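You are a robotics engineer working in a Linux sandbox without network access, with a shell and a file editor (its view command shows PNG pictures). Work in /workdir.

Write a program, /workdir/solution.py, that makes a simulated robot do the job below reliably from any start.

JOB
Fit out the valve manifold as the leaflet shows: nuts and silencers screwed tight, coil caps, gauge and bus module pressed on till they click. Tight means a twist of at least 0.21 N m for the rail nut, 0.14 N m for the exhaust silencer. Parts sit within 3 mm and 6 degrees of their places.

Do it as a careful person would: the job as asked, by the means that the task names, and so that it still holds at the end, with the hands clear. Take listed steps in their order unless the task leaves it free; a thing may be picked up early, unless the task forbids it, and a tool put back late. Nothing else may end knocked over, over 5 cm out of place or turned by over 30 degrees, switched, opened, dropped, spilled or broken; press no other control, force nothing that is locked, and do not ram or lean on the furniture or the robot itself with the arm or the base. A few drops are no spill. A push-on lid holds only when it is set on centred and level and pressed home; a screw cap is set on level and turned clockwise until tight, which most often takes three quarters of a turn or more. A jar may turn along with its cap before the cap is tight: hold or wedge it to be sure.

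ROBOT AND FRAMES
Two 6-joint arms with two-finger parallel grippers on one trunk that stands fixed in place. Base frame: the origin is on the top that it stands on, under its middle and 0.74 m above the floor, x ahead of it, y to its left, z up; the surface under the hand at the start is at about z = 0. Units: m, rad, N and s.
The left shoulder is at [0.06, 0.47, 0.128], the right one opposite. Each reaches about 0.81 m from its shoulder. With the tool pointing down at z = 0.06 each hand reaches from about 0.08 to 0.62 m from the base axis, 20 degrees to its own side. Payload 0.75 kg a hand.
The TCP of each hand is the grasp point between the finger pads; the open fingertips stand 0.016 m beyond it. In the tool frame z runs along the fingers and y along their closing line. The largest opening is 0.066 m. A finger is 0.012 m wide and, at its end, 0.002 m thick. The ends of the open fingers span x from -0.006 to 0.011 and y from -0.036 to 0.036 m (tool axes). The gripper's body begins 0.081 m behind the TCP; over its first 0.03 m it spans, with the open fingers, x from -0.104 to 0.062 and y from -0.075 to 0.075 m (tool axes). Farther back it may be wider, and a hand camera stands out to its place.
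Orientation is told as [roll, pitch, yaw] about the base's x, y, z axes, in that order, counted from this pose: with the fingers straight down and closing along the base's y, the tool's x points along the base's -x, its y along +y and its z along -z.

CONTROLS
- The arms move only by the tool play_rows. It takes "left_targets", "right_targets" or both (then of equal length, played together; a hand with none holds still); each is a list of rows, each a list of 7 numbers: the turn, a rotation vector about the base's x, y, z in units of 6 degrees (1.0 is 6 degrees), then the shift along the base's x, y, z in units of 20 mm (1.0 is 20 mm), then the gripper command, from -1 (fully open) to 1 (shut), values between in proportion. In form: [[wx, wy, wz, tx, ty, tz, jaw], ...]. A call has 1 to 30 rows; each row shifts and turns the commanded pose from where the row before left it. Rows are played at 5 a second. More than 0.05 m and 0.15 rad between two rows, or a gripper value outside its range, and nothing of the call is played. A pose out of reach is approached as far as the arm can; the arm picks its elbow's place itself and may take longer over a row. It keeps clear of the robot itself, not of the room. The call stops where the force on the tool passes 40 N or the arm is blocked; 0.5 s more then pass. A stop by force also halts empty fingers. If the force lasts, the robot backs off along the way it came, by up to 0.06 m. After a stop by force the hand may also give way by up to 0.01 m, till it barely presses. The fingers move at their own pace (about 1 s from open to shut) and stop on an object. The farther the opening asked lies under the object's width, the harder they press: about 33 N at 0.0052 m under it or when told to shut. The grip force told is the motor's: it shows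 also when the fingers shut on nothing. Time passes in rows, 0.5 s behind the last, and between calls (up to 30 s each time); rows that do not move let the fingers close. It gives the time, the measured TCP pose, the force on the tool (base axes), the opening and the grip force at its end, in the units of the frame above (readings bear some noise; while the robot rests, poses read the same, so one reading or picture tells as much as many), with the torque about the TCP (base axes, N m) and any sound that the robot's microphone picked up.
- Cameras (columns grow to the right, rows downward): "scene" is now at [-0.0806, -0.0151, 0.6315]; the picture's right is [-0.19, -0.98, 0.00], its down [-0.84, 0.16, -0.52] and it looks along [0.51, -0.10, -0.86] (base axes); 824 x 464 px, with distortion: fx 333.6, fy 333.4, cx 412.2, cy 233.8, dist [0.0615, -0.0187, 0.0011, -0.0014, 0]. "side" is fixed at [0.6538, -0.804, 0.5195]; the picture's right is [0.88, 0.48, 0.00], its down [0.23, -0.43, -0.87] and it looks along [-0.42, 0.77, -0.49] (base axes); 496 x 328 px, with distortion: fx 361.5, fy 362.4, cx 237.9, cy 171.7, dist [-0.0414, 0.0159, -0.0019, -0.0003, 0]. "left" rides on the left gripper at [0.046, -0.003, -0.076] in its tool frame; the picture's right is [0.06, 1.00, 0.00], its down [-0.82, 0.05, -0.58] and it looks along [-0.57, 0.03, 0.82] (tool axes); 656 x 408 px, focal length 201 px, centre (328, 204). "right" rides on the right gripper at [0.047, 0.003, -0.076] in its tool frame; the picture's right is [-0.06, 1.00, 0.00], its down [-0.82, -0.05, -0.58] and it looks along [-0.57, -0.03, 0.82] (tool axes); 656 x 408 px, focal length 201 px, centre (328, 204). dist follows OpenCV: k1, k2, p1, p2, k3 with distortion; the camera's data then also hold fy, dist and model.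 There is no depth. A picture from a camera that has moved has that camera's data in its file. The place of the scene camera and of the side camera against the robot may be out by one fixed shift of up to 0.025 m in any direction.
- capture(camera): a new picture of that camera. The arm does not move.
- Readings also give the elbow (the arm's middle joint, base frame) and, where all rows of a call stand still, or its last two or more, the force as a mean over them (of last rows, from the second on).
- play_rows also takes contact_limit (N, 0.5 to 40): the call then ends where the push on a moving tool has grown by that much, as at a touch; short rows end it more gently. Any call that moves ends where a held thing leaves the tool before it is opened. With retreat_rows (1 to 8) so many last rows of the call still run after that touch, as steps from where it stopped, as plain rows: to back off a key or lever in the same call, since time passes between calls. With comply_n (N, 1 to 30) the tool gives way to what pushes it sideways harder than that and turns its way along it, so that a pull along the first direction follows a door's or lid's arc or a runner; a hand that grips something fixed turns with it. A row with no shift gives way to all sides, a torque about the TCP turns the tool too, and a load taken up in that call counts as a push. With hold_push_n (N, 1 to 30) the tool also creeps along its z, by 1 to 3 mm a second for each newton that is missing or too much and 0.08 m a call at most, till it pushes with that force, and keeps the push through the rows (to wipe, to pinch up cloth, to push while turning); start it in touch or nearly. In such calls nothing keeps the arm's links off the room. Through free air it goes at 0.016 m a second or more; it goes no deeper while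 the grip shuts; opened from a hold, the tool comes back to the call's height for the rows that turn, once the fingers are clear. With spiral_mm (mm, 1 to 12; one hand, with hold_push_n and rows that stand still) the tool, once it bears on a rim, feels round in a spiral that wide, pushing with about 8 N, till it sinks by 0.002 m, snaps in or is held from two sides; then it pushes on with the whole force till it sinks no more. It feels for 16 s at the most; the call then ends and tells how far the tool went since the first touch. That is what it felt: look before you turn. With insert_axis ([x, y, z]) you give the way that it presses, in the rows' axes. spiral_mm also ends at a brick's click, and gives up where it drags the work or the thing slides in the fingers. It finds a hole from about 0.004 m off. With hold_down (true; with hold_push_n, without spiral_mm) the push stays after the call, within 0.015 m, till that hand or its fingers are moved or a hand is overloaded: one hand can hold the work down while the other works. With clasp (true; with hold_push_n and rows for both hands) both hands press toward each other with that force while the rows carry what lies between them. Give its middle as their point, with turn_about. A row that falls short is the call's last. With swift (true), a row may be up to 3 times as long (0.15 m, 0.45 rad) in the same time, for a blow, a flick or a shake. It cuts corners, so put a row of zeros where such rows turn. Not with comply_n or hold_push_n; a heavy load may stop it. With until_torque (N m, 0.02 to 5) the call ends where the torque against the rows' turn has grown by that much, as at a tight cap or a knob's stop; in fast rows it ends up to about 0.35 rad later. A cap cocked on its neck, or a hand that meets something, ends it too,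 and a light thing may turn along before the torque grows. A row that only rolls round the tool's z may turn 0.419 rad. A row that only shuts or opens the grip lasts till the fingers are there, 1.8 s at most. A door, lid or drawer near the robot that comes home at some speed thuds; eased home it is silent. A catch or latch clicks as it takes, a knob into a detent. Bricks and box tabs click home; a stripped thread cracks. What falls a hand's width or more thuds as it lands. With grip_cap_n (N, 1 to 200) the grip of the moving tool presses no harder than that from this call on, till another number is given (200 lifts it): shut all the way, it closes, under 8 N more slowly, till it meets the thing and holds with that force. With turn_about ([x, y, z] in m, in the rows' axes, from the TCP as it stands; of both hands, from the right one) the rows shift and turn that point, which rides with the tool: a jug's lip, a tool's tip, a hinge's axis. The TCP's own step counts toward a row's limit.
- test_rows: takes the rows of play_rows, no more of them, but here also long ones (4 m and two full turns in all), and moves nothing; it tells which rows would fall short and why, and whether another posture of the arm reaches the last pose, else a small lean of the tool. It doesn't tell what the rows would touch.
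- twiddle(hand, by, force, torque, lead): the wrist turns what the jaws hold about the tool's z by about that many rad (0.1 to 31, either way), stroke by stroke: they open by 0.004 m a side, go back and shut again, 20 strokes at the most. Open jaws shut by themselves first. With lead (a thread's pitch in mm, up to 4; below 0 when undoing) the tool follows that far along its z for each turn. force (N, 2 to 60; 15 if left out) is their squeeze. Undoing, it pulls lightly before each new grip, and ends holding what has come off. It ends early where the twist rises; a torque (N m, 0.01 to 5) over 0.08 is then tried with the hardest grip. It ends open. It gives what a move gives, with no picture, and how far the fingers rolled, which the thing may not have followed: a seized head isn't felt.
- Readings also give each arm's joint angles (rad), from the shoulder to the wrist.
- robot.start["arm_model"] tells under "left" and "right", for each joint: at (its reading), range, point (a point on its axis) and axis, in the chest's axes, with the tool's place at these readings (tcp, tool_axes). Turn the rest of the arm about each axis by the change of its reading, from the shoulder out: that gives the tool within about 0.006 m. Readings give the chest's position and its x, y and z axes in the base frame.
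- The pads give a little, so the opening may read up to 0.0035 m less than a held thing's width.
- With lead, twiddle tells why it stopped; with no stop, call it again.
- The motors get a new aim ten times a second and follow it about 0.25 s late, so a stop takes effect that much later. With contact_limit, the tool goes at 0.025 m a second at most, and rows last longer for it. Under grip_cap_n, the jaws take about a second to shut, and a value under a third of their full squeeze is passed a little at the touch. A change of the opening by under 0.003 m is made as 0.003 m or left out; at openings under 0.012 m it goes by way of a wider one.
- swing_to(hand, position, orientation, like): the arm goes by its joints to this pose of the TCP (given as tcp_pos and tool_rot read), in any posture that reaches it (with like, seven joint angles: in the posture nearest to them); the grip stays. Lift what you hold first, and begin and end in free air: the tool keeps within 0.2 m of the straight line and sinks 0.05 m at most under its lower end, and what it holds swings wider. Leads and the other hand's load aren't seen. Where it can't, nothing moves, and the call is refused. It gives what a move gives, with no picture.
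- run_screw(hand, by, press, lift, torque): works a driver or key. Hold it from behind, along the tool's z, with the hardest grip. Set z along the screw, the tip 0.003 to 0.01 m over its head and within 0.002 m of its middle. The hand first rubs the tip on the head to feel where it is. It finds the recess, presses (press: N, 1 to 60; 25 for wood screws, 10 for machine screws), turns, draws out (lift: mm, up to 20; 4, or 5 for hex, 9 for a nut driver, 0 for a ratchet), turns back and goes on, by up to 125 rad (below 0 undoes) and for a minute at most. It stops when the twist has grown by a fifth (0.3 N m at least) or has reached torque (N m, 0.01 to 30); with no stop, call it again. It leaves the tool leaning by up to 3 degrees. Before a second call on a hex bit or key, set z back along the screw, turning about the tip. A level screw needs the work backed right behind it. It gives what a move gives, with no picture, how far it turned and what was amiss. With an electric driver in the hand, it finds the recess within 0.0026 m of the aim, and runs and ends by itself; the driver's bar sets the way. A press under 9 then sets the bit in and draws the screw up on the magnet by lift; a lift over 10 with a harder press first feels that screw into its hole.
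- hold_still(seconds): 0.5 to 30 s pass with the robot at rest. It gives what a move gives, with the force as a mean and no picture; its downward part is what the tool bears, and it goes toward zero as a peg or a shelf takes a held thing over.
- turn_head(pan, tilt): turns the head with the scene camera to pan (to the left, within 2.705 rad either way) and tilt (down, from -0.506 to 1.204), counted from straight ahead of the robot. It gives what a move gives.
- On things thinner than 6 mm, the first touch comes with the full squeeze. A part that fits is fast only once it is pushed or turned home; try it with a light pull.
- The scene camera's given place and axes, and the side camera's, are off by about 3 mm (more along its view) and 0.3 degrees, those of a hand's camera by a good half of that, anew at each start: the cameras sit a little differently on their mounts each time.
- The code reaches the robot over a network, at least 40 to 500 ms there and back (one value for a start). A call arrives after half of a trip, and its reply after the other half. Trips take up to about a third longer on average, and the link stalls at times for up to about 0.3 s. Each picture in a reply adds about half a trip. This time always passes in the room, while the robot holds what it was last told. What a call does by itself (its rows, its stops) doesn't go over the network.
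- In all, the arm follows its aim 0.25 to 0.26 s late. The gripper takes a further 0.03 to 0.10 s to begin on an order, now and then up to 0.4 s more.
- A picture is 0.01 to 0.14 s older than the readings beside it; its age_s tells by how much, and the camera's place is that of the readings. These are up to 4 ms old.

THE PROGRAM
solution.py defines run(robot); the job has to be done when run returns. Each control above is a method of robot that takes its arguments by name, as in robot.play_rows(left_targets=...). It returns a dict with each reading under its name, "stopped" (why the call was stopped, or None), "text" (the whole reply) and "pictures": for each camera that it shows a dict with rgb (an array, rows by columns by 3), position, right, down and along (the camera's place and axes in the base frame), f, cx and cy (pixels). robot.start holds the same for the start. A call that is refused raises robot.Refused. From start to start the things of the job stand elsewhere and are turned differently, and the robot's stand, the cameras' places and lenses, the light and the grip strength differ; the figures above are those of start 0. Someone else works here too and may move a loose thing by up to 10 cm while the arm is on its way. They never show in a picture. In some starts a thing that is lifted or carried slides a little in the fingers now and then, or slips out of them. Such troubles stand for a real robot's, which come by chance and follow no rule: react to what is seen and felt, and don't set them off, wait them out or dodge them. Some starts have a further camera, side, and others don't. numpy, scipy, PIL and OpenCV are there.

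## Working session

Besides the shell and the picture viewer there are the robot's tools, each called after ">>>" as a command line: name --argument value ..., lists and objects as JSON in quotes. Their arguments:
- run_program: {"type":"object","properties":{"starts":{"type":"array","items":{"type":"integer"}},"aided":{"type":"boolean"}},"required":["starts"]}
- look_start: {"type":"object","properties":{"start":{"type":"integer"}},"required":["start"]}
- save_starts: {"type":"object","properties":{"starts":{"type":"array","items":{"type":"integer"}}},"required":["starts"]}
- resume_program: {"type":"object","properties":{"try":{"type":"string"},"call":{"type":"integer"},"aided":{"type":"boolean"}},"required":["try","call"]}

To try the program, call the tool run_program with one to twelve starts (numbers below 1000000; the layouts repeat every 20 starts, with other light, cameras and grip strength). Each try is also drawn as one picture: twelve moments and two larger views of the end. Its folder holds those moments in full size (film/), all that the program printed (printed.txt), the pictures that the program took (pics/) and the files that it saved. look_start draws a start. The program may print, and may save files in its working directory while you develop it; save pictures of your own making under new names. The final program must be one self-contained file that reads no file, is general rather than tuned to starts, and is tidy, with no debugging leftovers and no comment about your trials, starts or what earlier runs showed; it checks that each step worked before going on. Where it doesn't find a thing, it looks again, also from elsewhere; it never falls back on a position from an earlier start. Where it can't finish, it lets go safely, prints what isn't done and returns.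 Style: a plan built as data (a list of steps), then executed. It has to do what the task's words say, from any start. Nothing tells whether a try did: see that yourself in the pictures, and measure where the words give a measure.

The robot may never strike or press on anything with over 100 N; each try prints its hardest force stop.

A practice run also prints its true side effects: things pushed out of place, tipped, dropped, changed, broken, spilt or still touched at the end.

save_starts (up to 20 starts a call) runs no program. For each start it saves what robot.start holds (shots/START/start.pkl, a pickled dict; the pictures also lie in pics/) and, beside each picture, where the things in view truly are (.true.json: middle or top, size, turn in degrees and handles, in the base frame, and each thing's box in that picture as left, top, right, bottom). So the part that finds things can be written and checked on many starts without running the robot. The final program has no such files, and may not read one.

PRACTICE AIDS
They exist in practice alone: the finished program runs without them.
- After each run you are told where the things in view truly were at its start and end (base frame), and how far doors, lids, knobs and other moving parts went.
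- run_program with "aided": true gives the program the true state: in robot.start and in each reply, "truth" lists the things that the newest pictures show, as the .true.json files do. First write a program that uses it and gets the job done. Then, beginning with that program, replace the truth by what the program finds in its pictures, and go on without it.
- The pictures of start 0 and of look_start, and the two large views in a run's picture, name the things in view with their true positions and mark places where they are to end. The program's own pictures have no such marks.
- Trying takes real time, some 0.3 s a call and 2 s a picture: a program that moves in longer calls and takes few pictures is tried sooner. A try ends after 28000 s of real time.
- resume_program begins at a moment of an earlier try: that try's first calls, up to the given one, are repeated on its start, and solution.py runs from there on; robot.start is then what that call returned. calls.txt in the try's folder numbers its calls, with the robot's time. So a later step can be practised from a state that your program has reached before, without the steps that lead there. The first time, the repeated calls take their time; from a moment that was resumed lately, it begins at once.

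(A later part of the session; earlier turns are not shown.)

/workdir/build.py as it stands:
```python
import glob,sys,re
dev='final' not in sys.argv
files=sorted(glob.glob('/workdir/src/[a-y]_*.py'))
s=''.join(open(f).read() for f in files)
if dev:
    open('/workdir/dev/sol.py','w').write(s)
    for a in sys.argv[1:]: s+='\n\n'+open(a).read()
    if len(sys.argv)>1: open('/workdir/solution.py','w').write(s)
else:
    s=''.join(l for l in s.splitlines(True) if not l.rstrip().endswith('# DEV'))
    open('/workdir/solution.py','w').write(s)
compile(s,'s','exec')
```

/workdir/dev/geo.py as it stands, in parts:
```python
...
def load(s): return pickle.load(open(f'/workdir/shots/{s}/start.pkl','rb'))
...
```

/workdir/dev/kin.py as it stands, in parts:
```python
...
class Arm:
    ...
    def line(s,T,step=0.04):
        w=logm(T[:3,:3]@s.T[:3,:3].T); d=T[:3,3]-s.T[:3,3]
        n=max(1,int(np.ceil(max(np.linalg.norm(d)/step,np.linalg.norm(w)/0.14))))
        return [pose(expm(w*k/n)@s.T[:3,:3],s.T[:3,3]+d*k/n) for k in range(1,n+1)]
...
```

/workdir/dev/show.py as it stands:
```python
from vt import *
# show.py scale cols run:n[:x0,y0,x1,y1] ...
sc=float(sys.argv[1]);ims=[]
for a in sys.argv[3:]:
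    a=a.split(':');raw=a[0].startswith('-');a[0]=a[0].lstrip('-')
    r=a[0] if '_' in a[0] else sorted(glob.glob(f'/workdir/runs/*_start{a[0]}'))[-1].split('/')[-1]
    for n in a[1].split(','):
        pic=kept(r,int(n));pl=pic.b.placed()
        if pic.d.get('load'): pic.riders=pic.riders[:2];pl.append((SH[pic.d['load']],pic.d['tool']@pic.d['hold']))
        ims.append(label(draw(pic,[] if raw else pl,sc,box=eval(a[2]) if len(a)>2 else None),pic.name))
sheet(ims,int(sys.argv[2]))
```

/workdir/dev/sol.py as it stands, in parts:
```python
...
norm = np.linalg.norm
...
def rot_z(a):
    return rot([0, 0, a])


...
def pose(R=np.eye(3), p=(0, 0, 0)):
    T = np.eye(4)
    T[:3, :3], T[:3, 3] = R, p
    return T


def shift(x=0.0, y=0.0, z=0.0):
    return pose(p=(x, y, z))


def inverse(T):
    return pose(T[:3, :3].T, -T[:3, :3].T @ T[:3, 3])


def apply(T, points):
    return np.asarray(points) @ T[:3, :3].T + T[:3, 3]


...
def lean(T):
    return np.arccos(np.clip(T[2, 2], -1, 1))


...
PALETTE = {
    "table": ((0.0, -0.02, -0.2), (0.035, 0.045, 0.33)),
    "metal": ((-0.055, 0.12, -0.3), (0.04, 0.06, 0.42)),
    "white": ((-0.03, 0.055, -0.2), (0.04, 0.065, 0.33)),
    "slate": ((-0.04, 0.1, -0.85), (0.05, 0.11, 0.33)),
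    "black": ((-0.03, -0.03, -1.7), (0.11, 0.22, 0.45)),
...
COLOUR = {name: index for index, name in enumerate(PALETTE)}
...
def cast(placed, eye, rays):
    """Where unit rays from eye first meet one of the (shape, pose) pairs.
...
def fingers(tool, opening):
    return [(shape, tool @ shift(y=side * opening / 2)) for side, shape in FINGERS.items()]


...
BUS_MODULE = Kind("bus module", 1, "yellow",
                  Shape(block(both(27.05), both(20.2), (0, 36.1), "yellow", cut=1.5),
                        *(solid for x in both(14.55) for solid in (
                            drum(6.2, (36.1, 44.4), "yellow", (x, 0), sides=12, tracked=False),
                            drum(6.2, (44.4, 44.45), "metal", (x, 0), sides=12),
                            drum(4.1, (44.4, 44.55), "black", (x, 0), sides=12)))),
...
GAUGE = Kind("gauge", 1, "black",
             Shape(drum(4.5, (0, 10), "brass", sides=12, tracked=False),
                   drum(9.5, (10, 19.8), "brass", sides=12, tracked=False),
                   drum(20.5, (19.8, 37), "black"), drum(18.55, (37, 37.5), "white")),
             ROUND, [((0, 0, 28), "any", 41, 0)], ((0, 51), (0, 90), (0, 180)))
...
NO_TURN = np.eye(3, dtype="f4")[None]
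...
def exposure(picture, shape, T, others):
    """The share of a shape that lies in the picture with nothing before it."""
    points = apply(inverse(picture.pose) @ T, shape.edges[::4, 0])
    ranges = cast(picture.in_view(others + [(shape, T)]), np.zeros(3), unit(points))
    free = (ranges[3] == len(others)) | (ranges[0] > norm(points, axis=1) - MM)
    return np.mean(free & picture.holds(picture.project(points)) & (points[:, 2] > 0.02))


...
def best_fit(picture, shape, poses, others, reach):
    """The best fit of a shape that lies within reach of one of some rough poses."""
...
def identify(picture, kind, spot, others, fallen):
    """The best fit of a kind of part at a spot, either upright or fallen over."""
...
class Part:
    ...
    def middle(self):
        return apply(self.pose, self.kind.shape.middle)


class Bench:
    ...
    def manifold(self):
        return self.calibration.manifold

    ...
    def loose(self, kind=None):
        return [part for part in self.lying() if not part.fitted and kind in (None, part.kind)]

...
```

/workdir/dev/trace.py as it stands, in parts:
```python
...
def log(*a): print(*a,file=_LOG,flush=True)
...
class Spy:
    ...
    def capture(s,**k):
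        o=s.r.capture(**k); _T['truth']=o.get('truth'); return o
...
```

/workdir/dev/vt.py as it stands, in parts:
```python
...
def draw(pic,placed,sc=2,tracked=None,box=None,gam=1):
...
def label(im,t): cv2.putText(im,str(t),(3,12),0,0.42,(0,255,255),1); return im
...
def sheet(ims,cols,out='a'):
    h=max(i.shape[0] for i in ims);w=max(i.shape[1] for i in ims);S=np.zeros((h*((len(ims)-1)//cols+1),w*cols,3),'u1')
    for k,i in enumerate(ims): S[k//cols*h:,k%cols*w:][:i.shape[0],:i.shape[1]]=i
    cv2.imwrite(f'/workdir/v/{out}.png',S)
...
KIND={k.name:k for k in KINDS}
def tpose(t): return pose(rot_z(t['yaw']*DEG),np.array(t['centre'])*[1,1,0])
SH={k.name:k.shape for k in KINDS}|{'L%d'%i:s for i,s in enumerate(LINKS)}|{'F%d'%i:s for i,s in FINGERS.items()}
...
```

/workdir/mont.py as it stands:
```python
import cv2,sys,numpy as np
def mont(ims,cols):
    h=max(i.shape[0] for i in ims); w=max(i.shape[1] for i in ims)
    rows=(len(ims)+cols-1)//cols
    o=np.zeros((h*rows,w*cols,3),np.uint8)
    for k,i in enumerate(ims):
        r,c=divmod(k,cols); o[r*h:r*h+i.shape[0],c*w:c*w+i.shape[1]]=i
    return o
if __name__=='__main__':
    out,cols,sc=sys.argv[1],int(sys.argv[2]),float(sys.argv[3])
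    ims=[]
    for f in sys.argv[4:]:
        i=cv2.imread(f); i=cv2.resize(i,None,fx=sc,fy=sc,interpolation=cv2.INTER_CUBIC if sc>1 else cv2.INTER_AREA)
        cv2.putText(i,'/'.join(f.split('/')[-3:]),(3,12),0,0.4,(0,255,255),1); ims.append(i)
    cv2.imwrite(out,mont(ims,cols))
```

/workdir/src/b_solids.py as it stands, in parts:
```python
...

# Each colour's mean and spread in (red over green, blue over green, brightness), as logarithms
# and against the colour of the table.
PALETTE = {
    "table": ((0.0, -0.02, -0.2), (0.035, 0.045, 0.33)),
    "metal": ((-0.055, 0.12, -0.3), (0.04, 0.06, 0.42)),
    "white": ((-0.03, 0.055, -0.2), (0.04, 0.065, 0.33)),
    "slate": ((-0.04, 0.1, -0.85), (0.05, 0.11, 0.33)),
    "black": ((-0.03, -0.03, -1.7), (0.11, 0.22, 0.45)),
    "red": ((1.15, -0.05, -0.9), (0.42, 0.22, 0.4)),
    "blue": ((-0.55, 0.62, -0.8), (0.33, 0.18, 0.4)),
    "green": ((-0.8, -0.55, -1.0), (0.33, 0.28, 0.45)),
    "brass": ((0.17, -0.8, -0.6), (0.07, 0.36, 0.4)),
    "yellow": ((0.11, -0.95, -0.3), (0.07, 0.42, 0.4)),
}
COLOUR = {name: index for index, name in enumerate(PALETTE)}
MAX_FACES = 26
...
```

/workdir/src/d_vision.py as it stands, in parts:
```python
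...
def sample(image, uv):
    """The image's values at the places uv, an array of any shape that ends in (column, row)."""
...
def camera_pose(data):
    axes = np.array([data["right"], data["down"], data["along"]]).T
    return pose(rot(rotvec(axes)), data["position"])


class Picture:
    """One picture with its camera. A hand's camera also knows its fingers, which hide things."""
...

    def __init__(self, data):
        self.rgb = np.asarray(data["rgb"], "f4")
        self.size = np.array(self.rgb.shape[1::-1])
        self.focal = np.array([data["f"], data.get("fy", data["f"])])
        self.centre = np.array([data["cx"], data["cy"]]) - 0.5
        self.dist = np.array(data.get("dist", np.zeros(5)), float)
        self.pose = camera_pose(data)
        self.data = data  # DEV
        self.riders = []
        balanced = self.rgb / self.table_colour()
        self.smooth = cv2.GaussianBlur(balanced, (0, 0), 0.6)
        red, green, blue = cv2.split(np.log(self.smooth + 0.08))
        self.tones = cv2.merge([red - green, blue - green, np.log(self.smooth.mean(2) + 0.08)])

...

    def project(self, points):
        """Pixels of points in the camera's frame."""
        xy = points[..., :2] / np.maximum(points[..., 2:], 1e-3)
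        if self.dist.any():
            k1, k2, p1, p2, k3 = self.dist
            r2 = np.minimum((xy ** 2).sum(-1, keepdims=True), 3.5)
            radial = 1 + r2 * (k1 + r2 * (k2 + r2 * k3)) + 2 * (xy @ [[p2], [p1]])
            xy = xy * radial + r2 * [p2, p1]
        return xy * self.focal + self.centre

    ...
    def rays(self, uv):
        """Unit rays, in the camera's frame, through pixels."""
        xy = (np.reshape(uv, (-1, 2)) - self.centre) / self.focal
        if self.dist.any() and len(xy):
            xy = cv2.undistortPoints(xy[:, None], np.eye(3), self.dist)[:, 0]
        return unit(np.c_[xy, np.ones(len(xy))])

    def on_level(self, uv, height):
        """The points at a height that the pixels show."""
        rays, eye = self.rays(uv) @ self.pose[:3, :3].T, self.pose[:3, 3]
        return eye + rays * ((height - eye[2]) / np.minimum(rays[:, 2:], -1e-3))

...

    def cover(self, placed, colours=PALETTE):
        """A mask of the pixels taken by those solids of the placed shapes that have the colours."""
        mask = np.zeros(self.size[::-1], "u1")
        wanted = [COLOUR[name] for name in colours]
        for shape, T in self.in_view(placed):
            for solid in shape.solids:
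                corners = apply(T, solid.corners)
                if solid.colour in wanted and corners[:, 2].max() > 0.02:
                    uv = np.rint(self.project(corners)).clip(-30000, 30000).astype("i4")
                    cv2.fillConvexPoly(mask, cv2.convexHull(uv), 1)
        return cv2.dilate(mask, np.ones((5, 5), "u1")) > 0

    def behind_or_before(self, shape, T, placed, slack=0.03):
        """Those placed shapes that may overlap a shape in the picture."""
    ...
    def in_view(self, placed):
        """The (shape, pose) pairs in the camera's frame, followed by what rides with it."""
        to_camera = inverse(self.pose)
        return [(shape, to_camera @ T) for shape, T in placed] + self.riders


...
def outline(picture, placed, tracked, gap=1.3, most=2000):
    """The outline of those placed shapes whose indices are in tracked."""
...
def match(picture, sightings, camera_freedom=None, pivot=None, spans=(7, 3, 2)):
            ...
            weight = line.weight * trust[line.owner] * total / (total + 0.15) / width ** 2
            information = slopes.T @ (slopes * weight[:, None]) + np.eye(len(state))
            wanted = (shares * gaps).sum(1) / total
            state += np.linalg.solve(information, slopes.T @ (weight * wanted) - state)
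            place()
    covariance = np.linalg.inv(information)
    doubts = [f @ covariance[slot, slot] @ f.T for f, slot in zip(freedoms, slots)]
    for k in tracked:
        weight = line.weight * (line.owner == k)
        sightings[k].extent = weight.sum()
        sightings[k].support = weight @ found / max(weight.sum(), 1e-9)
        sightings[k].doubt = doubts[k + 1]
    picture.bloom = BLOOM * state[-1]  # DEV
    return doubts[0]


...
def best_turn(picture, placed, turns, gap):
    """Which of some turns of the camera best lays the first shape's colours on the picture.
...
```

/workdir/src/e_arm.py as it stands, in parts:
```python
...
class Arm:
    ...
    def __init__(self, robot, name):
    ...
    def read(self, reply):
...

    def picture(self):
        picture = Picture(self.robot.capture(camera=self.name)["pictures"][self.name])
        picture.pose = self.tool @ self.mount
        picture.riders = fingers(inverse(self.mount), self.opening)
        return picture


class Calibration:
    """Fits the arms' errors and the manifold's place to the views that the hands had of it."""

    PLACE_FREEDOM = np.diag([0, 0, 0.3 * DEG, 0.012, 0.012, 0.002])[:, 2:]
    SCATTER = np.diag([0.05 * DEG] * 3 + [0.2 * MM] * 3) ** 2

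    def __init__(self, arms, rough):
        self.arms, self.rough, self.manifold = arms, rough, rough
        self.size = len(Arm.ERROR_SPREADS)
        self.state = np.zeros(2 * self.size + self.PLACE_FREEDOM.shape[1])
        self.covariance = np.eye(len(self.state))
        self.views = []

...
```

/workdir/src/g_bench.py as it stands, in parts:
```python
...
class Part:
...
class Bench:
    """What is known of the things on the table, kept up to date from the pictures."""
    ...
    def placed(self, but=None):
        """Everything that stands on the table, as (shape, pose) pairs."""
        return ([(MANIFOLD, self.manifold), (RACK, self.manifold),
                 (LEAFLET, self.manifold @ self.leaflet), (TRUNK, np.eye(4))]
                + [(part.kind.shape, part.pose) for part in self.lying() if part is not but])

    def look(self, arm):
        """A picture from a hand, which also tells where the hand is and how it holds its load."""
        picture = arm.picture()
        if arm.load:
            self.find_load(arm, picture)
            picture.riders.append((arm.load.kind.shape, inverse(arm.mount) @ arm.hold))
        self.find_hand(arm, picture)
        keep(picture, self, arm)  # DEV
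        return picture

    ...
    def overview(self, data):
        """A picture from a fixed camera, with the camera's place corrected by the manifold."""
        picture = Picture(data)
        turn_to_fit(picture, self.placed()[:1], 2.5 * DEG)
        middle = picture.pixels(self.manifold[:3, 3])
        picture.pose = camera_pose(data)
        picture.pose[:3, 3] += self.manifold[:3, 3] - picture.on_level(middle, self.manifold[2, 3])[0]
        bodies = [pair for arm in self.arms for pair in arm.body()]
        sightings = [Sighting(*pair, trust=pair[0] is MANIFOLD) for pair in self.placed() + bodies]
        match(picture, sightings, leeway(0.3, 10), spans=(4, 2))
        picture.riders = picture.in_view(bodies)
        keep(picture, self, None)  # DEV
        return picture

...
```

```bash
cd /workdir
grep -B4 "not where" runs/010_start56/log.txt | grep -E "pic|check" | head -24;  grep -B4 "not where" runs/010_start52/log.txt | grep -E "pic|check" | head -8; grep -B5 "not where" runs/010_start58/log.txt | grep -E "pic|check" | head -8; grep "found bus" runs/010*/log.txt
```

```text
  pic 12 cpu 22
  check blue valve 0.49 d=0.14 [279.4 331.   -0.7] moved [ 2.   0.1 -0.4] lean 0
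  check green valve 0.24 d=0.17 [342.2 330.5  -0.9] moved [ 2.2 -0.5 -0.5] lean 0
  check green valve 0.32 d=0.19 [203.6 496.5  25.7] moved [-32.9  25.3  26.1] lean 90
  check green valve 0.16 d=0.14 [339.  335.8  -0.7] moved [-1.9  4.9 -0.1] lean 0
  check blue valve 0.49 d=0.16 [278.2 331.7  -1. ] moved [ 0.   0.9 -0.4] lean 0
  check blue valve 0.60 d=0.17 [425.4 370.8  -1.4] moved [ 1.3  1.4 -0.8] lean 0
  pic 21 cpu 53
  check green valve 0.39 d=0.14 [257.7 468.7  25.3] moved [20.3 -2.4 26. ] lean 90
  check rail nut 0.22 d=0.20 [178.  353.6   0.3] moved [-0.1 -1.4  0.9] lean 0
  check green valve 0.27 d=0.14 [341.5 331.   -0.5] moved [0.7 0.  0.1] lean 0
  check bus module 0.22 d=0.15 [329.3 223.   -0.2] moved [-11.7 -21.8   0.5] lean 0
  check blue valve 0.56 d=0.19 [426.6 370.6  -1.8] moved [ 1.2 -0.2 -0.4] lean 0
  check green valve 0.42 d=0.22 [236.7 473.7  -1.2] moved [-0.6  2.4 -0.6] lean 0
  pic 30 cpu 74
  check blanking plate 0.15 d=0.14 [165.4 224.5  25.4] moved [23.3  5.7 26. ] lean 90
  check coil cap 0.54 d=0.16 [ 84.5 149.2   8.9] moved [-0.7 11.1  9.4] lean 90
  check rail nut 0.07 d=0.22 [177.8 354.7  -0.3] moved [-0.6 -0.5  0.3] lean 0
  check blanking plate 0.18 d=0.14 [171.7 224.3  25.5] moved [29.8  5.4 26. ] lean 90
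  check rail nut 0.02 d=0.15 [ 60.7 277.7  -0.6] moved [-18.5  17.9  -0. ] lean 0
  check coil cap 0.49 d=0.16 [ 84.5 149.2   8.7] moved [-0.7 11.1  9.2] lean 90
  check rail nut 0.08 d=0.22 [178.2 354.8  -0.3] moved [-0.2 -0.3  0.2] lean 0
  pic 34 cpu 99
  check blanking plate 0.20 d=0.15 [169.8 224.3  25.4] moved [27.9  5.4 26. ] lean 90
  pic 46 cpu 47
  check clamp rail 0.47 d=0.15 [486.7  54.   -1.5] moved [20.6 22.2 -0.9] lean 1
  pic 54 cpu 51
  check rail nut 0.47 d=0.15 [ 39.3 211.5  -0.5] moved [-0.9 -2.5  0.2] lean 0
  check rail nut 0.56 d=0.15 [554.5 255.6  -0.7] moved [-2.1  0.6  0.1] lean 0
  pic 56 cpu 52
  check rail nut 0.50 d=0.15 [554.9 255.7  -0.7] moved [ 0.4  0.1 -0. ] lean 0
  pic 58 cpu 54
  pic 12 cpu 20
  check exhaust silencer 0.35 d=0.14 [231.7 -93.4  -0.9] moved [-1.2  1.  -0. ] lean 0
  check green valve 0.93 d=0.16 [185.1  -7.4  -1.4] moved [ 0.   0.4 -0.5] lean 1
  check coil cap 0.94 d=0.17 [231.8 -22.4  -1.1] moved [ 0.4  0.5 -0.2] lean 0
  pic 19 cpu 23
  check exhaust silencer 0.39 d=0.14 [231.6 -93.9  -0.8] moved [-1.4  1.1  0. ] lean 0
  check green valve 0.93 d=0.17 [184.8  -7.6  -1.2] moved [-0.1  0.1  0.1] lean 1
  check coil cap 0.95 d=0.17 [231.7 -22.6  -1.1] moved [-0.   0.1 -0.1] lean 1
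runs/010_start45/log.txt:  found bus module 0.77 [317.7 321.8  43.2] lean 180
runs/010_start46/log.txt:  found bus module 0.77 [418.7 452.4  -0.3] lean 0
runs/010_start49/log.txt:  found bus module 0.84 [576.1 274.6  43.6] lean 180
runs/010_start52/log.txt:  found bus module 0.78 [385.7 418.1  -0.2] lean 0
runs/010_start56/log.txt:  found bus module 0.68 [340.2 245.   -0.3] lean 0
runs/010_start56/log.txt:  found bus module 0.72 [341.1 245.   -0.6] lean 0
runs/010_start56/log.txt:  found bus module 0.71 [341.2 245.   -0.6] lean 0
runs/010_start56/log.txt:  found bus module 0.72 [341.1 245.   -0.6] lean 0
runs/010_start56/log.txt:  found bus module 0.72 [341.5 244.7  -0.8] lean 0
runs/010_start58/log.txt:  found bus module 0.92 [ 96.6 169.7  -0.6] lean 0
```

```bash
cd /workdir/dev; python show.py 0.85 3 -56:12,21,30 -52:46,54,56 -58:12 -56:11 -45:45
```

```text
(no output)
```

View /workdir/v/a.png

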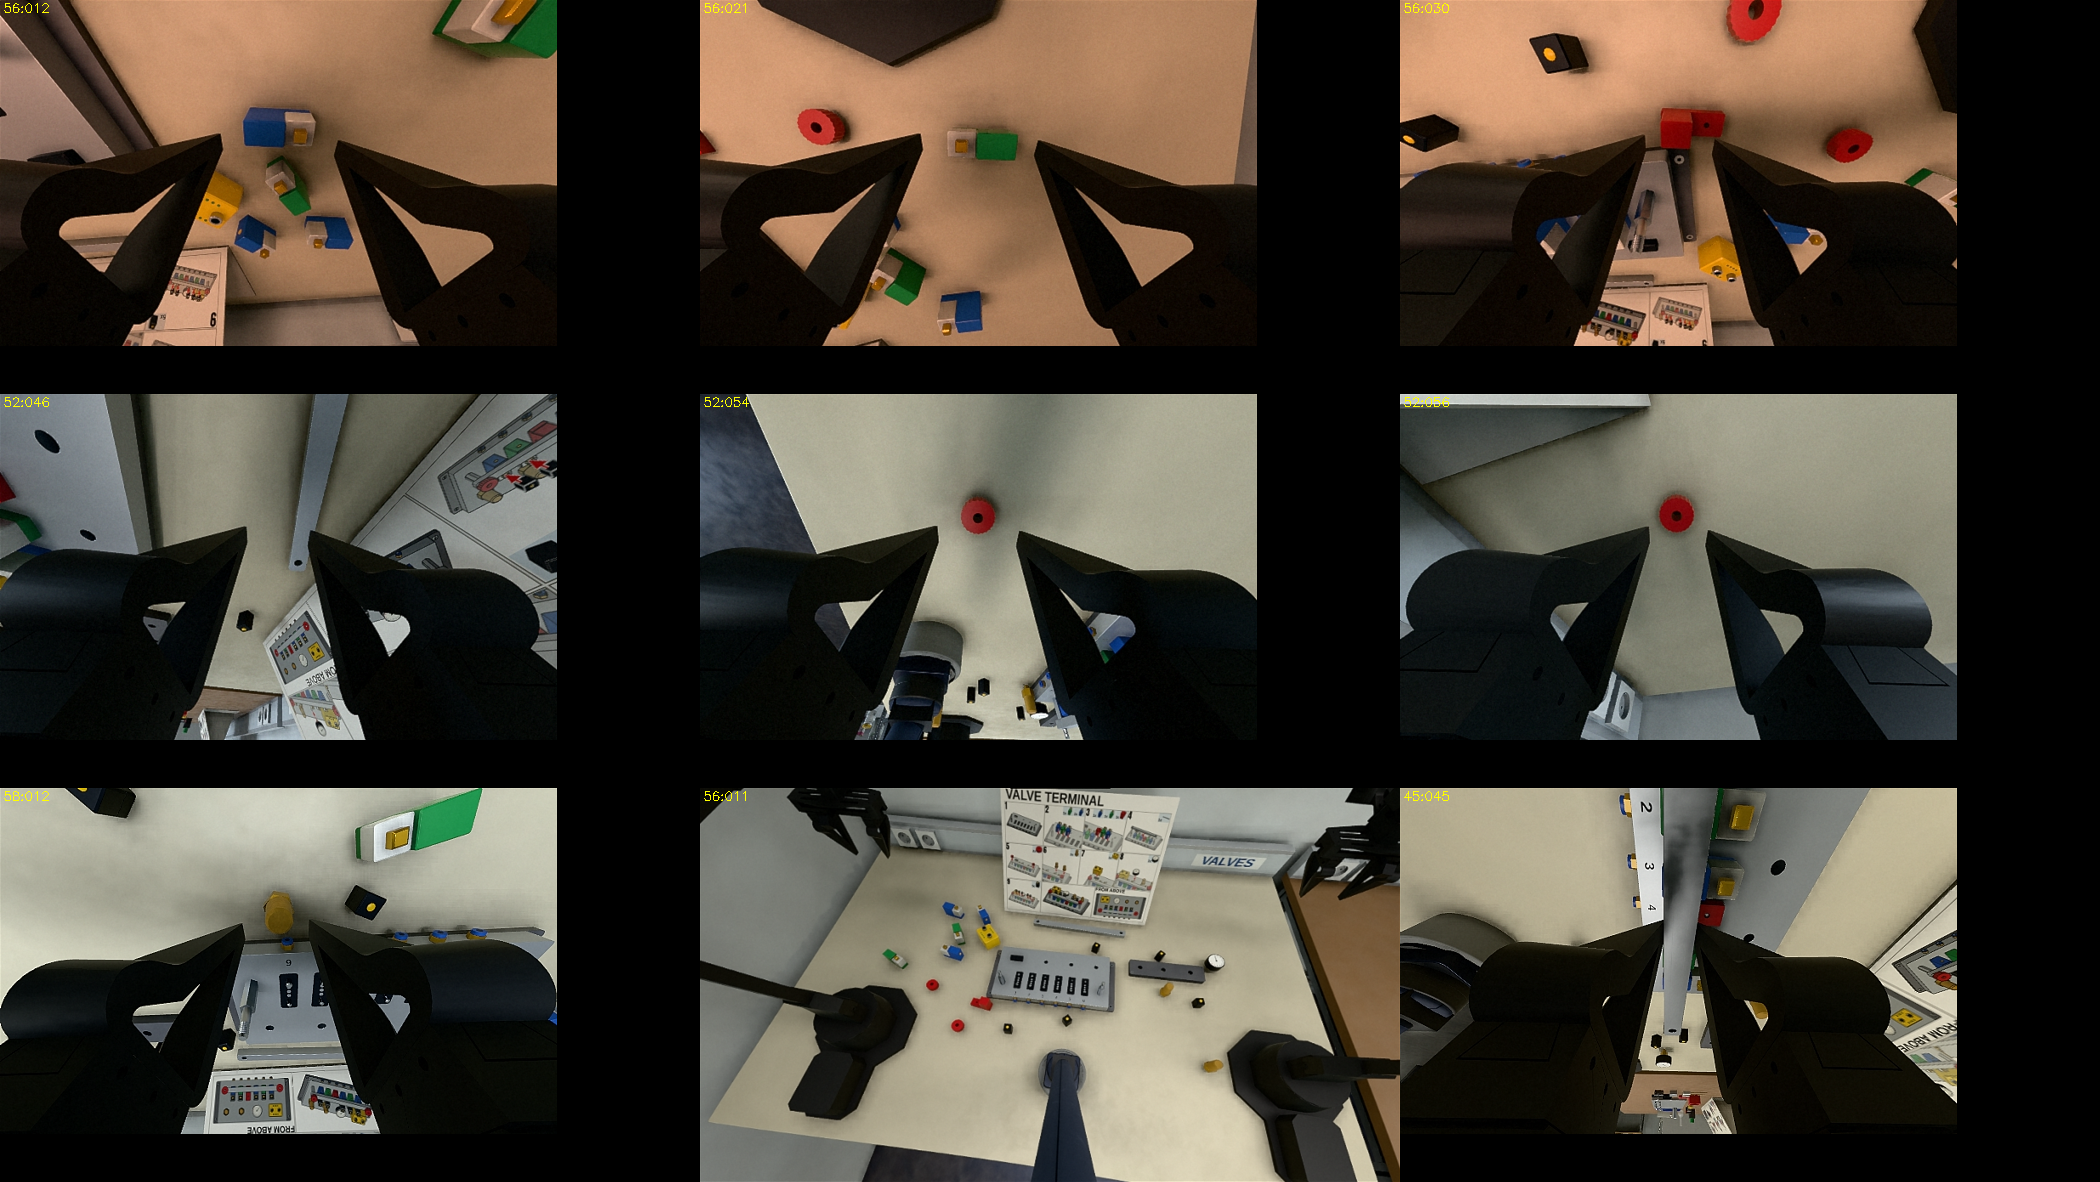

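```bash
cd /workdir; python - <<'EOF'
p='/workdir/src/d_vision.py'; s=open(p).read()
a=s.index("    def __init__(self, data):"); b=s.index("    def project(self")
s=s[:a]+'''    def __init__(self, data, camera=None, riders=(), placed=()):
        self.rgb = np.asarray(data["rgb"], "f4")
        self.size = np.array(self.rgb.shape[1::-1])
        self.focal = np.array([data["f"], data.get("fy", data["f"])])
        self.centre = np.array([data["cx"], data["cy"]]) - 0.5
        self.dist = np.array(data.get("dist", np.zeros(5)), float)
        self.pose = camera_pose(data) if camera is None else camera
        self.data = data  # DEV
        self.riders = list(riders)
        self.table = self.table_colour(placed)  # DEV
        self.smooth = cv2.GaussianBlur(self.rgb / self.table_colour(placed), (0, 0), 0.6)
        red, green, blue = cv2.split(np.log(self.smooth + 0.08))
        self.tones = cv2.merge([red - green, blue - green, np.log(self.smooth.mean(2) + 0.08)])

    def table_colour(self, placed):
        """The colour of the bare table where it is well lit."""
        uv = np.mgrid[2:self.size[0]:6, 2:self.size[1]:6].reshape(2, -1).T
        pixels = sample(cv2.blur(self.rgb, (5, 5)), uv) + 1
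        pale = (pixels.max(1) < 2.2 * pixels.min(1)) & (pixels[:, 1] > 60)
        near = pale & (np.abs(self.on_level(uv, 0)[:, :2] - [0.3, 0]) < [0.32, 0.54]).all(1)
        bare = near & ~self.cover(placed, margin=12)[uv[:, 1], uv[:, 0]]
        pixels = pixels[next((mask for mask in (bare, near, pale) if mask.sum() > 80), ...)]
        return np.median(pixels[pixels[:, 1] >= np.median(pixels[:, 1])], axis=0)

'''+s[b:]
s=s.replace("def cover(self, placed, colours=PALETTE):","def cover(self, placed, colours=PALETTE, margin=2):").replace('np.ones((5, 5), "u1")) > 0','np.ones((2 * margin + 1,) * 2, "u1")) > 0')
open(p,'w').write(s)
p='/workdir/src/e_arm.py'; s=open(p).read()
a=s.index("    def picture(self):"); b=s.index("class Calibration")
s=s[:a]+'''    def picture(self, placed):
        data = self.robot.capture(camera=self.name)["pictures"][self.name]
        return Picture(data, self.tool @ self.mount, fingers(inverse(self.mount), self.opening), placed)


'''+s[b:]
open(p,'w').write(s)
p='/workdir/src/g_bench.py'; s=open(p).read()
s=s.replace("arm.picture()","arm.picture(self.placed())").replace("        picture = Picture(data)\n","        picture = Picture(data, placed=self.placed())\n")
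open(p,'w').write(s)
EOF
cat >> dev/vt.py <<'EOF'
def kept(run,n=None):
    f=run if n is None else glob.glob(f'/workdir/runs/{run}/k/{n:03d}.pkl')[0]
    d=pickle.load(open(f,'rb'))
    b=Bench([],d['manifold'],d['manifold']@d['leaflet']);b.parts=[Part(KIND[n],T,sf,fi) for n,T,fi,sf in d['parts']]
    pic=Picture(d['data'],d['pose'],[(SH[s],T) for s,T in d['riders']],b.placed());pic.d=d;pic.name=f.split('start')[1].replace('/k/',':')[:-4];pic.b=b;return pic
EOF
python build.py; cat > dev/t16.py <<'EOF'
from vt import *
D={}
for r in sorted(glob.glob('../runs/009*')+glob.glob('../runs/010*')):
    T={}
    for f in sorted(glob.glob(r+'/k/*.pkl')):
        pic=kept(f);cam=pic.d.get('arm','scene');T.setdefault(cam,[]).append([*np.log(pic.table[[0,2]]/pic.table[1]),pic.table[1]])
        uv=np.mgrid[2:pic.size[0]:4,2:pic.size[1]:4].transpose(2,1,0)
        pl=pic.in_view(pic.b.placed());rg,c,_,o=[a.reshape(*uv.shape[:2],-1)[...,0] for a in cast(pl,np.zeros(3),pic.rays(uv))]
        c=c.astype('u1');c[(o==2)|(o==3)|((o>=len(pl)-len(pic.riders))&(c==COLOUR['black']))]=99
        g=pic.on_level(uv,0).reshape(*c.shape,3);c[(o<0)&((abs(g[...,0]-.3)>.3)|(abs(g[...,1])>.5))]=99
        if cam!='scene': c[(o>=0)&(rg>.25)]=99
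        k=np.ones((3,3),'u1');ok=cv2.erode(c,k)==cv2.dilate(c,k);t=sample(pic.tones,uv)
        for n,i in COLOUR.items():
            v=t[ok&(c==i)];D.setdefault((r[-2:],cam,n),[]).append(v[::len(v)//150+1])
    print(r[-11:],*[(k[0],np.median(v,0),np.std(v,0)) for k,v in T.items()])
pickle.dump({k:np.concatenate(v) for k,v in D.items()},open('pal.pkl','wb'))
EOF
cat > dev/t17.py <<'EOF'
from vt import *
D=pickle.load(open('pal.pkl','rb'));ims=[]
C=dict(table=(150,200,220),metal=(255,200,150),white=(255,255,255),slate=(160,100,160),black=(90,90,90),red=(0,0,255),blue=(255,80,0),green=(0,200,0),brass=(0,130,220),yellow=(0,255,255))
for names,(a,b),sc,off in ((list(C)[4:],(0,1),(130,130),(0,0)),(list(C)[:5][::-1],(0,1),(800,800),(0,0)),(list(C)[:5][::-1],(1,2),(600,180),(0,1)),(list(C)[4:8],(0,2),(130,180),(0,1)),(['black','table','brass','yellow','blue'],(1,2),(130,180),(0,1))):
    im=np.zeros((600,600,3),'u1');cv2.line(im,(300,0),(300,600),(50,50,50));cv2.line(im,(0,300),(600,300),(50,50,50))
    for n in names:
        for k,v in D.items():
            if k[2]==n and len(v):
                v=v[np.random.randint(len(v),size=min(500,len(v)))];x=(300+(v[:,a]+off[0])*sc[0]).astype(int).clip(0,599);y=(300-(v[:,b]+off[1])*sc[1]).astype(int).clip(0,599);im[y,x]=C[n]
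    ims.append(label(im,f'{a}{b} {sc} {off}'))
sheet(ims,3)
EOF
cd dev; python t16.py; python t17.py
```

```text
009_start43 ('l', array([  0.09,  -0.16, 213.22], dtype=float32), array([0.  , 0.  , 8.96], dtype=float32)) ('r', array([  0.02,  -0.12, 227.4 ], dtype=float32), array([0.  , 0.  , 3.42], dtype=float32)) ('s', array([  0.06,  -0.15, 221.12], dtype=float32), array([0., 0., 0.], dtype=float32))
009_start45 ('l', array([  0.05,  -0.18, 194.  ], dtype=float32), array([ 0.  ,  0.01, 21.71], dtype=float32)) ('r', array([  0.05,  -0.17, 235.58], dtype=float32), array([ 0.01,  0.  , 12.84], dtype=float32)) ('s', array([  0.05,  -0.17, 183.68], dtype=float32), array([0., 0., 0.], dtype=float32))
009_start49 ('l', array([  0.03,  -0.15, 215.16], dtype=float32), array([ 0.  ,  0.  , 14.25], dtype=float32)) ('r', array([  0.02,  -0.15, 234.26], dtype=float32), array([ 0.  ,  0.  , 14.94], dtype=float32)) ('s', array([  0.04,  -0.16, 214.96], dtype=float32), array([0., 0., 0.], dtype=float32))
009_start52 ('l', array([  0.02,  -0.13, 159.64], dtype=float32), array([ 0.  ,  0.01, 12.92], dtype=float32)) ('r', array([  0.01,  -0.15, 155.9 ], dtype=float32), array([0.  , 0.  , 6.91], dtype=float32)) ('s', array([  0.04,  -0.15, 147.08], dtype=float32), array([0., 0., 0.], dtype=float32))
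010_start45 ('l', array([  0.05,  -0.18, 188.36], dtype=float32), array([ 0.01,  0.01, 19.06], dtype=float32)) ('r', array([  0.05,  -0.17, 234.61], dtype=float32), array([ 0.01,  0.  , 15.85], dtype=float32)) ('s', array([  0.05,  -0.17, 184.56], dtype=float32), array([0.  , 0.  , 0.41], dtype=float32))
010_start46 ('l', array([  0.1 ,  -0.18, 167.54], dtype=float32), array([ 0.  ,  0.01, 14.76], dtype=float32)) ('r', array([  0.09,  -0.17, 187.32], dtype=float32), array([0.  , 0.01, 9.06], dtype=float32)) ('s', array([  0.07,  -0.16, 213.52], dtype=float32), array([0., 0., 0.], dtype=float32))
010_start49 ('l', array([  0.03,  -0.15, 213.45], dtype=float32), array([ 0.  ,  0.01, 17.46], dtype=float32)) ('r', array([  0.02,  -0.15, 231.8 ], dtype=float32), array([ 0.  ,  0.  , 12.48], dtype=float32)) ('s', array([  0.04,  -0.16, 214.92], dtype=float32), array([0., 0., 0.], dtype=float32))
010_start52 ('l', array([  0.02,  -0.13, 160.26], dtype=float32), array([ 0.  ,  0.01, 12.5 ], dtype=float32)) ('r', array([  0.01,  -0.15, 155.69], dtype=float32), array([0.  , 0.  , 8.56], dtype=float32)) ('s', array([  0.04,  -0.15, 147.24], dtype=float32), array([0.  , 0.  , 0.08], dtype=float32))
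010_start56 ('l', array([  0.31,  -0.29, 152.92], dtype=float32), array([ 0.  ,  0.01, 14.46], dtype=float32)) ('r', array([  0.03,  -0.14, 173.14], dtype=float32), array([0.  , 0.  , 6.74], dtype=float32)) ('s', array([  0.04,  -0.15, 185.12], dtype=float32), array([0., 0., 1.], dtype=float32))
010_start58 ('l', array([  0.01,  -0.12, 175.56], dtype=float32), array([ 0.  ,  0.01, 17.39], dtype=float32)) ('r', array([ -0.  ,  -0.1 , 196.32], dtype=float32), array([ 0.02,  0.03, 16.16], dtype=float32)) ('s', array([ -0.01,  -0.08, 216.84], dtype=float32), array([0.  , 0.  , 0.86], dtype=float32))
```

View /workdir/v/a.png

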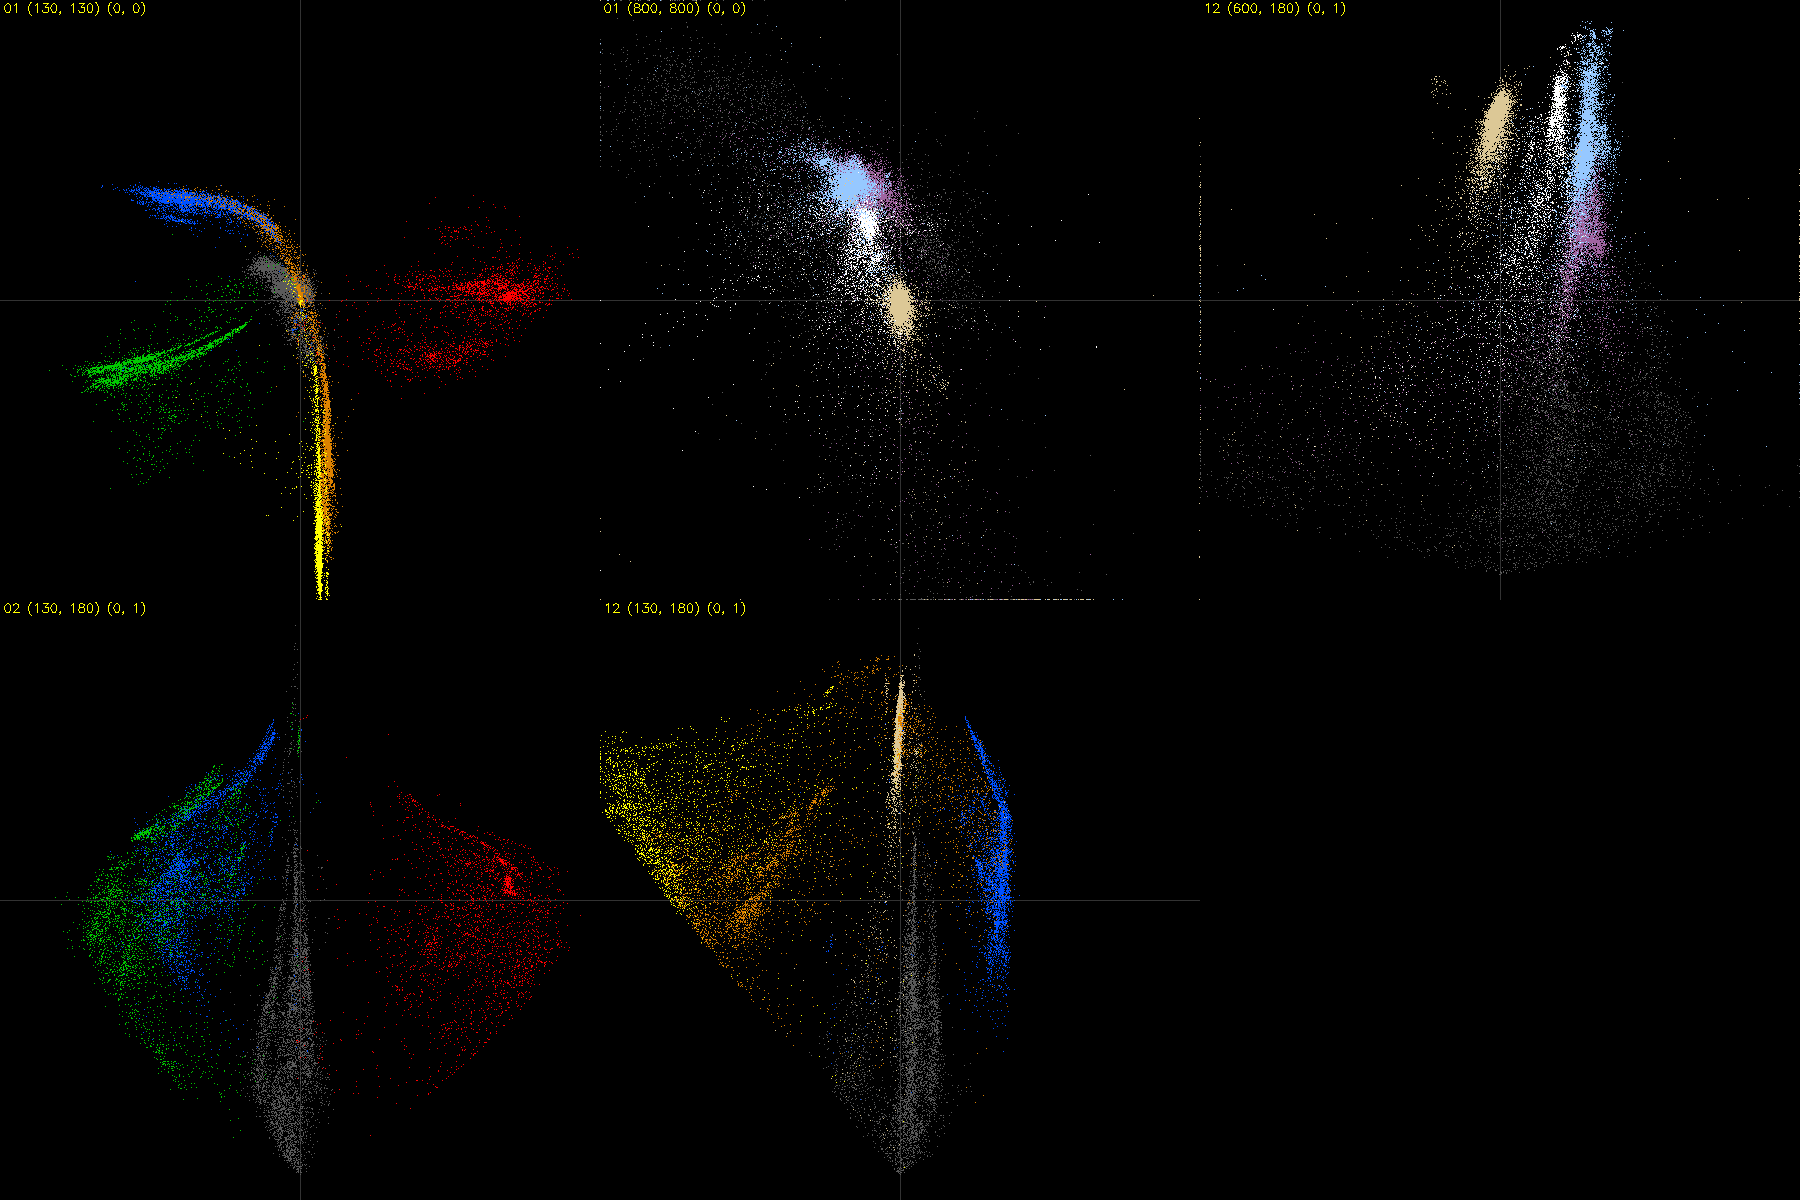

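```bash
cd /workdir; python - <<'EOF'
p='/workdir/src/d_vision.py'; s=open(p).read()
s=s.replace('''        self.tones = cv2.merge([red - green, blue - green, np.log(self.smooth.mean(2) + 0.08)])
''','''        red, blue = red - green, blue - green
        damping = 1 / np.sqrt(1 + 2 * (red * red + blue * blue))
        self.tones = cv2.merge([red * damping, blue * damping, np.log(self.smooth.mean(2) + 0.08)])
''')
open(p,'w').write(s)
EOF
python build.py; cd dev; cat > t18.py <<'EOF'
from vt import *
# tones at 2px either side of outlines + interior
D={}
for f in sorted(glob.glob('../runs/010*/k/*.pkl'))[::2]:
    pic=kept(f);pl=pic.b.placed();near=[k for k,(s,T) in enumerate(pl) if k not in(2,3) and (norm(T[:3,3]-pic.pose[:3,3])<.25 or 'arm' not in pic.d)]
    if pic.d.get('load'): pic.riders=pic.riders[:2];pl.append((SH[pic.d['load']],pic.d['tool']@pic.d['hold']));near.append(len(pl)-1)
    if not near: continue
    l=outline(pic,pl,near,2.2)
    for side,sg in enumerate((-1,1)):
        t=sample(pic.tones,l.uv+sg*2.2*l.normal)
        for n,i in COLOUR.items(): D.setdefault(n,[]).append(t[l.sides[:,side]==i])
for n,v in D.items():
    v=np.concatenate(v);print(n,len(v),*np.percentile(v,[5,16,50,84,95],axis=0).T)
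EOF
python t18.py
```

```text
table 36639 [-0.04 -0.01  0.    0.03  0.07] [-0.28 -0.09 -0.01  0.01  0.04] [-1.26 -0.65 -0.21 -0.    0.08]
metal 76822 [-0.15 -0.08 -0.06 -0.04  0.02] [-0.08  0.08  0.14  0.16  0.18] [-1.43 -0.72 -0.21  0.11  0.27]
white 25992 [-0.26 -0.12 -0.04 -0.02  0.01] [-0.19 -0.04  0.07  0.12  0.22] [-1.55 -1.13 -0.47 -0.01  0.19]
slate 19608 [-0.08 -0.06 -0.04 -0.    0.07] [-0.24 -0.03  0.12  0.14  0.16] [-1.8  -1.22 -0.65 -0.46 -0.29]
black 54080 [-0.23 -0.16 -0.06  0.04  0.1 ] [-0.29 -0.04  0.09  0.18  0.24] [-2.36 -2.14 -1.68 -1.17 -0.65]
red 7992 [0.04 0.36 0.58 0.64 0.66] [-0.28 -0.18 -0.01  0.08  0.17] [-1.82 -1.54 -1.1  -0.74 -0.48]
blue 13644 [-0.51 -0.47 -0.38 -0.18 -0.07] [0.11 0.31 0.39 0.43 0.45] [-1.54 -1.33 -0.96 -0.5  -0.26]
green 11965 [-0.6  -0.57 -0.46 -0.2  -0.07] [-0.47 -0.39 -0.25 -0.09  0.11] [-1.87 -1.57 -1.12 -0.64 -0.33]
brass 14195 [-0.    0.06  0.09  0.13  0.14] [-0.64 -0.62 -0.52 -0.19  0.01] [-1.39 -1.12 -0.74 -0.38 -0.02]
yellow 9463 [-0.04  0.04  0.06  0.08  0.09] [-0.67 -0.66 -0.61 -0.35  0.  ] [-1.15 -0.84 -0.52 -0.2  -0.05]
```

```bash
cd /workdir; python - <<'EOF'
p='/workdir/src/b_solids.py'; s=open(p).read()
a=s.index("# Each colour's"); b=s.index("COLOUR = ")
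s=s[:a]+'''# Each colour's mean and spread in (red over green, blue over green, brightness), as logarithms
# against the colour of the table; the first two level off for strong colours.
PALETTE = {
    "table": ((0.0, -0.03, -0.25), (0.035, 0.055, 0.36)),
    "metal": ((-0.06, 0.12, -0.3), (0.04, 0.055, 0.45)),
    "white": ((-0.045, 0.06, -0.4), (0.05, 0.07, 0.47)),
    "slate": ((-0.04, 0.09, -0.85), (0.045, 0.1, 0.34)),
    "black": ((-0.04, 0.01, -1.72), (0.11, 0.18, 0.45)),
    "red": ((0.52, -0.04, -1.0), (0.15, 0.14, 0.45)),
    "blue": ((-0.32, 0.38, -0.85), (0.15, 0.09, 0.45)),
    "green": ((-0.42, -0.26, -1.0), (0.15, 0.14, 0.5)),
    "brass": ((0.1, -0.48, -0.65), (0.05, 0.15, 0.42)),
    "yellow": ((0.065, -0.54, -0.42), (0.05, 0.15, 0.4)),
}
'''+s[b:]
open(p,'w').write(s)
p='/workdir/src/d_vision.py'; s=open(p).read()
s=s.replace("weight = line.weight * (line.owner == k)\n","weight = line.weight * (line.owner == k) * (line.sides[:, 0] != line.sides[:, 1])\n")
open(p,'w').write(s)
EOF
python build.py; cd dev; cat > t19.py <<'EOF'
from vt import *
R={};low=[]
for f in sorted(glob.glob('../runs/010*/k/*.pkl'))[int(sys.argv[1])::3]:
    pic=kept(f);b=pic.b;eye=pic.pose[:3,3]
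    tr=[Part(KIND[t['name']],shift(z=b.manifold[2,3])@tpose(t)) for t in pic.d['truth'] or [] if t['name'] in KIND and t['tilt']<3 and t['foot_top_z'][0]<.002]
    b.parts=[p for p in b.parts if p.fitted or p.kind in(GAUGE,BUS_MODULE)]+tr
    for p in b.loose():
        d=norm(p.middle-eye)
        if d>.22 and ('arm' in pic.d or np.random.rand()>.5): continue
        if lean(p.pose)>1: p.pose=pose(rot_z(np.arctan2(p.pose[1,0],p.pose[0,0])),[*p.middle[:2],b.manifold[2,3]])
        o=pic.behind_or_before(p.kind.shape,p.pose,b.placed(p))
        if exposure(pic,p.kind.shape,p.pose,o)<.7: continue
        sc,T=best_fit(pic,p.kind.shape,[p.pose],o,.012)
        if exposure(pic,p.kind.shape,T,o)<.7: continue
        fs,U=identify(pic,p.kind,shift(*T[:3,3]),o,True) if np.random.rand()<.35 else (np.nan,0)
        R.setdefault((p.kind.name,d>.22),[]).append((sc,fs-sc))
        if d<.22:
            u=pic.pixels(apply(T,p.kind.shape.middle));low.append((sc,label(draw(pic,[(p.kind.shape,T)]+o,2,[0],(u[0]-55,u[1]-55,u[0]+55,u[1]+55)),'%s %.2f c%.2f'%(pic.name,sc,best_turn(pic,[(p.kind.shape,T)]+o,NO_TURN,1.6)[0]))))
for k,v in sorted(R.items()): v=np.array(v);print(k[0],k[1],len(v),np.percentile(v[:,0],[0,10,50,100]),'fallen-up',np.sort(v[~np.isnan(v[:,1]),1])[-3:])
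low.sort(key=lambda x:x[0]);sheet([i for _,i in low[:21]],7)
EOF
time python t19.py 0
```

```text
blanking plate False 3 [0.39 0.44 0.63 0.85] fallen-up []
blanking plate True 2 [0.76 0.76 0.76 0.76] fallen-up []
blue valve False 7 [0.52 0.58 0.75 0.87] fallen-up [-0.26 -0.24 -0.23]
blue valve True 5 [0.73 0.74 0.76 0.86] fallen-up [-0.29 -0.19]
bus module False 7 [0.64 0.65 0.7  0.8 ] fallen-up [-0.25 -0.1  -0.05]
bus module True 3 [0.77 0.78 0.79 0.8 ] fallen-up []
clamp rail True 3 [0.7  0.72 0.78 0.81] fallen-up [-0.68]
coil cap False 25 [0.46 0.59 0.82 0.95] fallen-up [0.05 0.08 0.12]
coil cap True 24 [0.76 0.8  0.84 0.89] fallen-up [0.   0.01 0.01]
exhaust silencer False 5 [0.47 0.5  0.83 0.84] fallen-up [-0.15 -0.05 -0.01]
exhaust silencer True 8 [0.87 0.88 0.9  0.91] fallen-up [0.01]
gauge False 3 [0.67 0.7  0.78 0.86] fallen-up [-0.42]
gauge True 2 [0.88 0.88 0.89 0.89] fallen-up [-0.37]
green valve False 14 [0.72 0.75 0.87 0.91] fallen-up [-0.34 -0.25 -0.1 ]
green valve True 6 [0.84 0.84 0.86 0.91] fallen-up []
rail nut False 12 [0.49 0.52 0.59 0.71] fallen-up [-0.08 -0.04 -0.02]
rail nut True 7 [0.86 0.86 0.87 0.88] fallen-up [-0.    0.01  0.01]
real	0m33.231s
user	0m30.881s
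sys	0m0.299s
```

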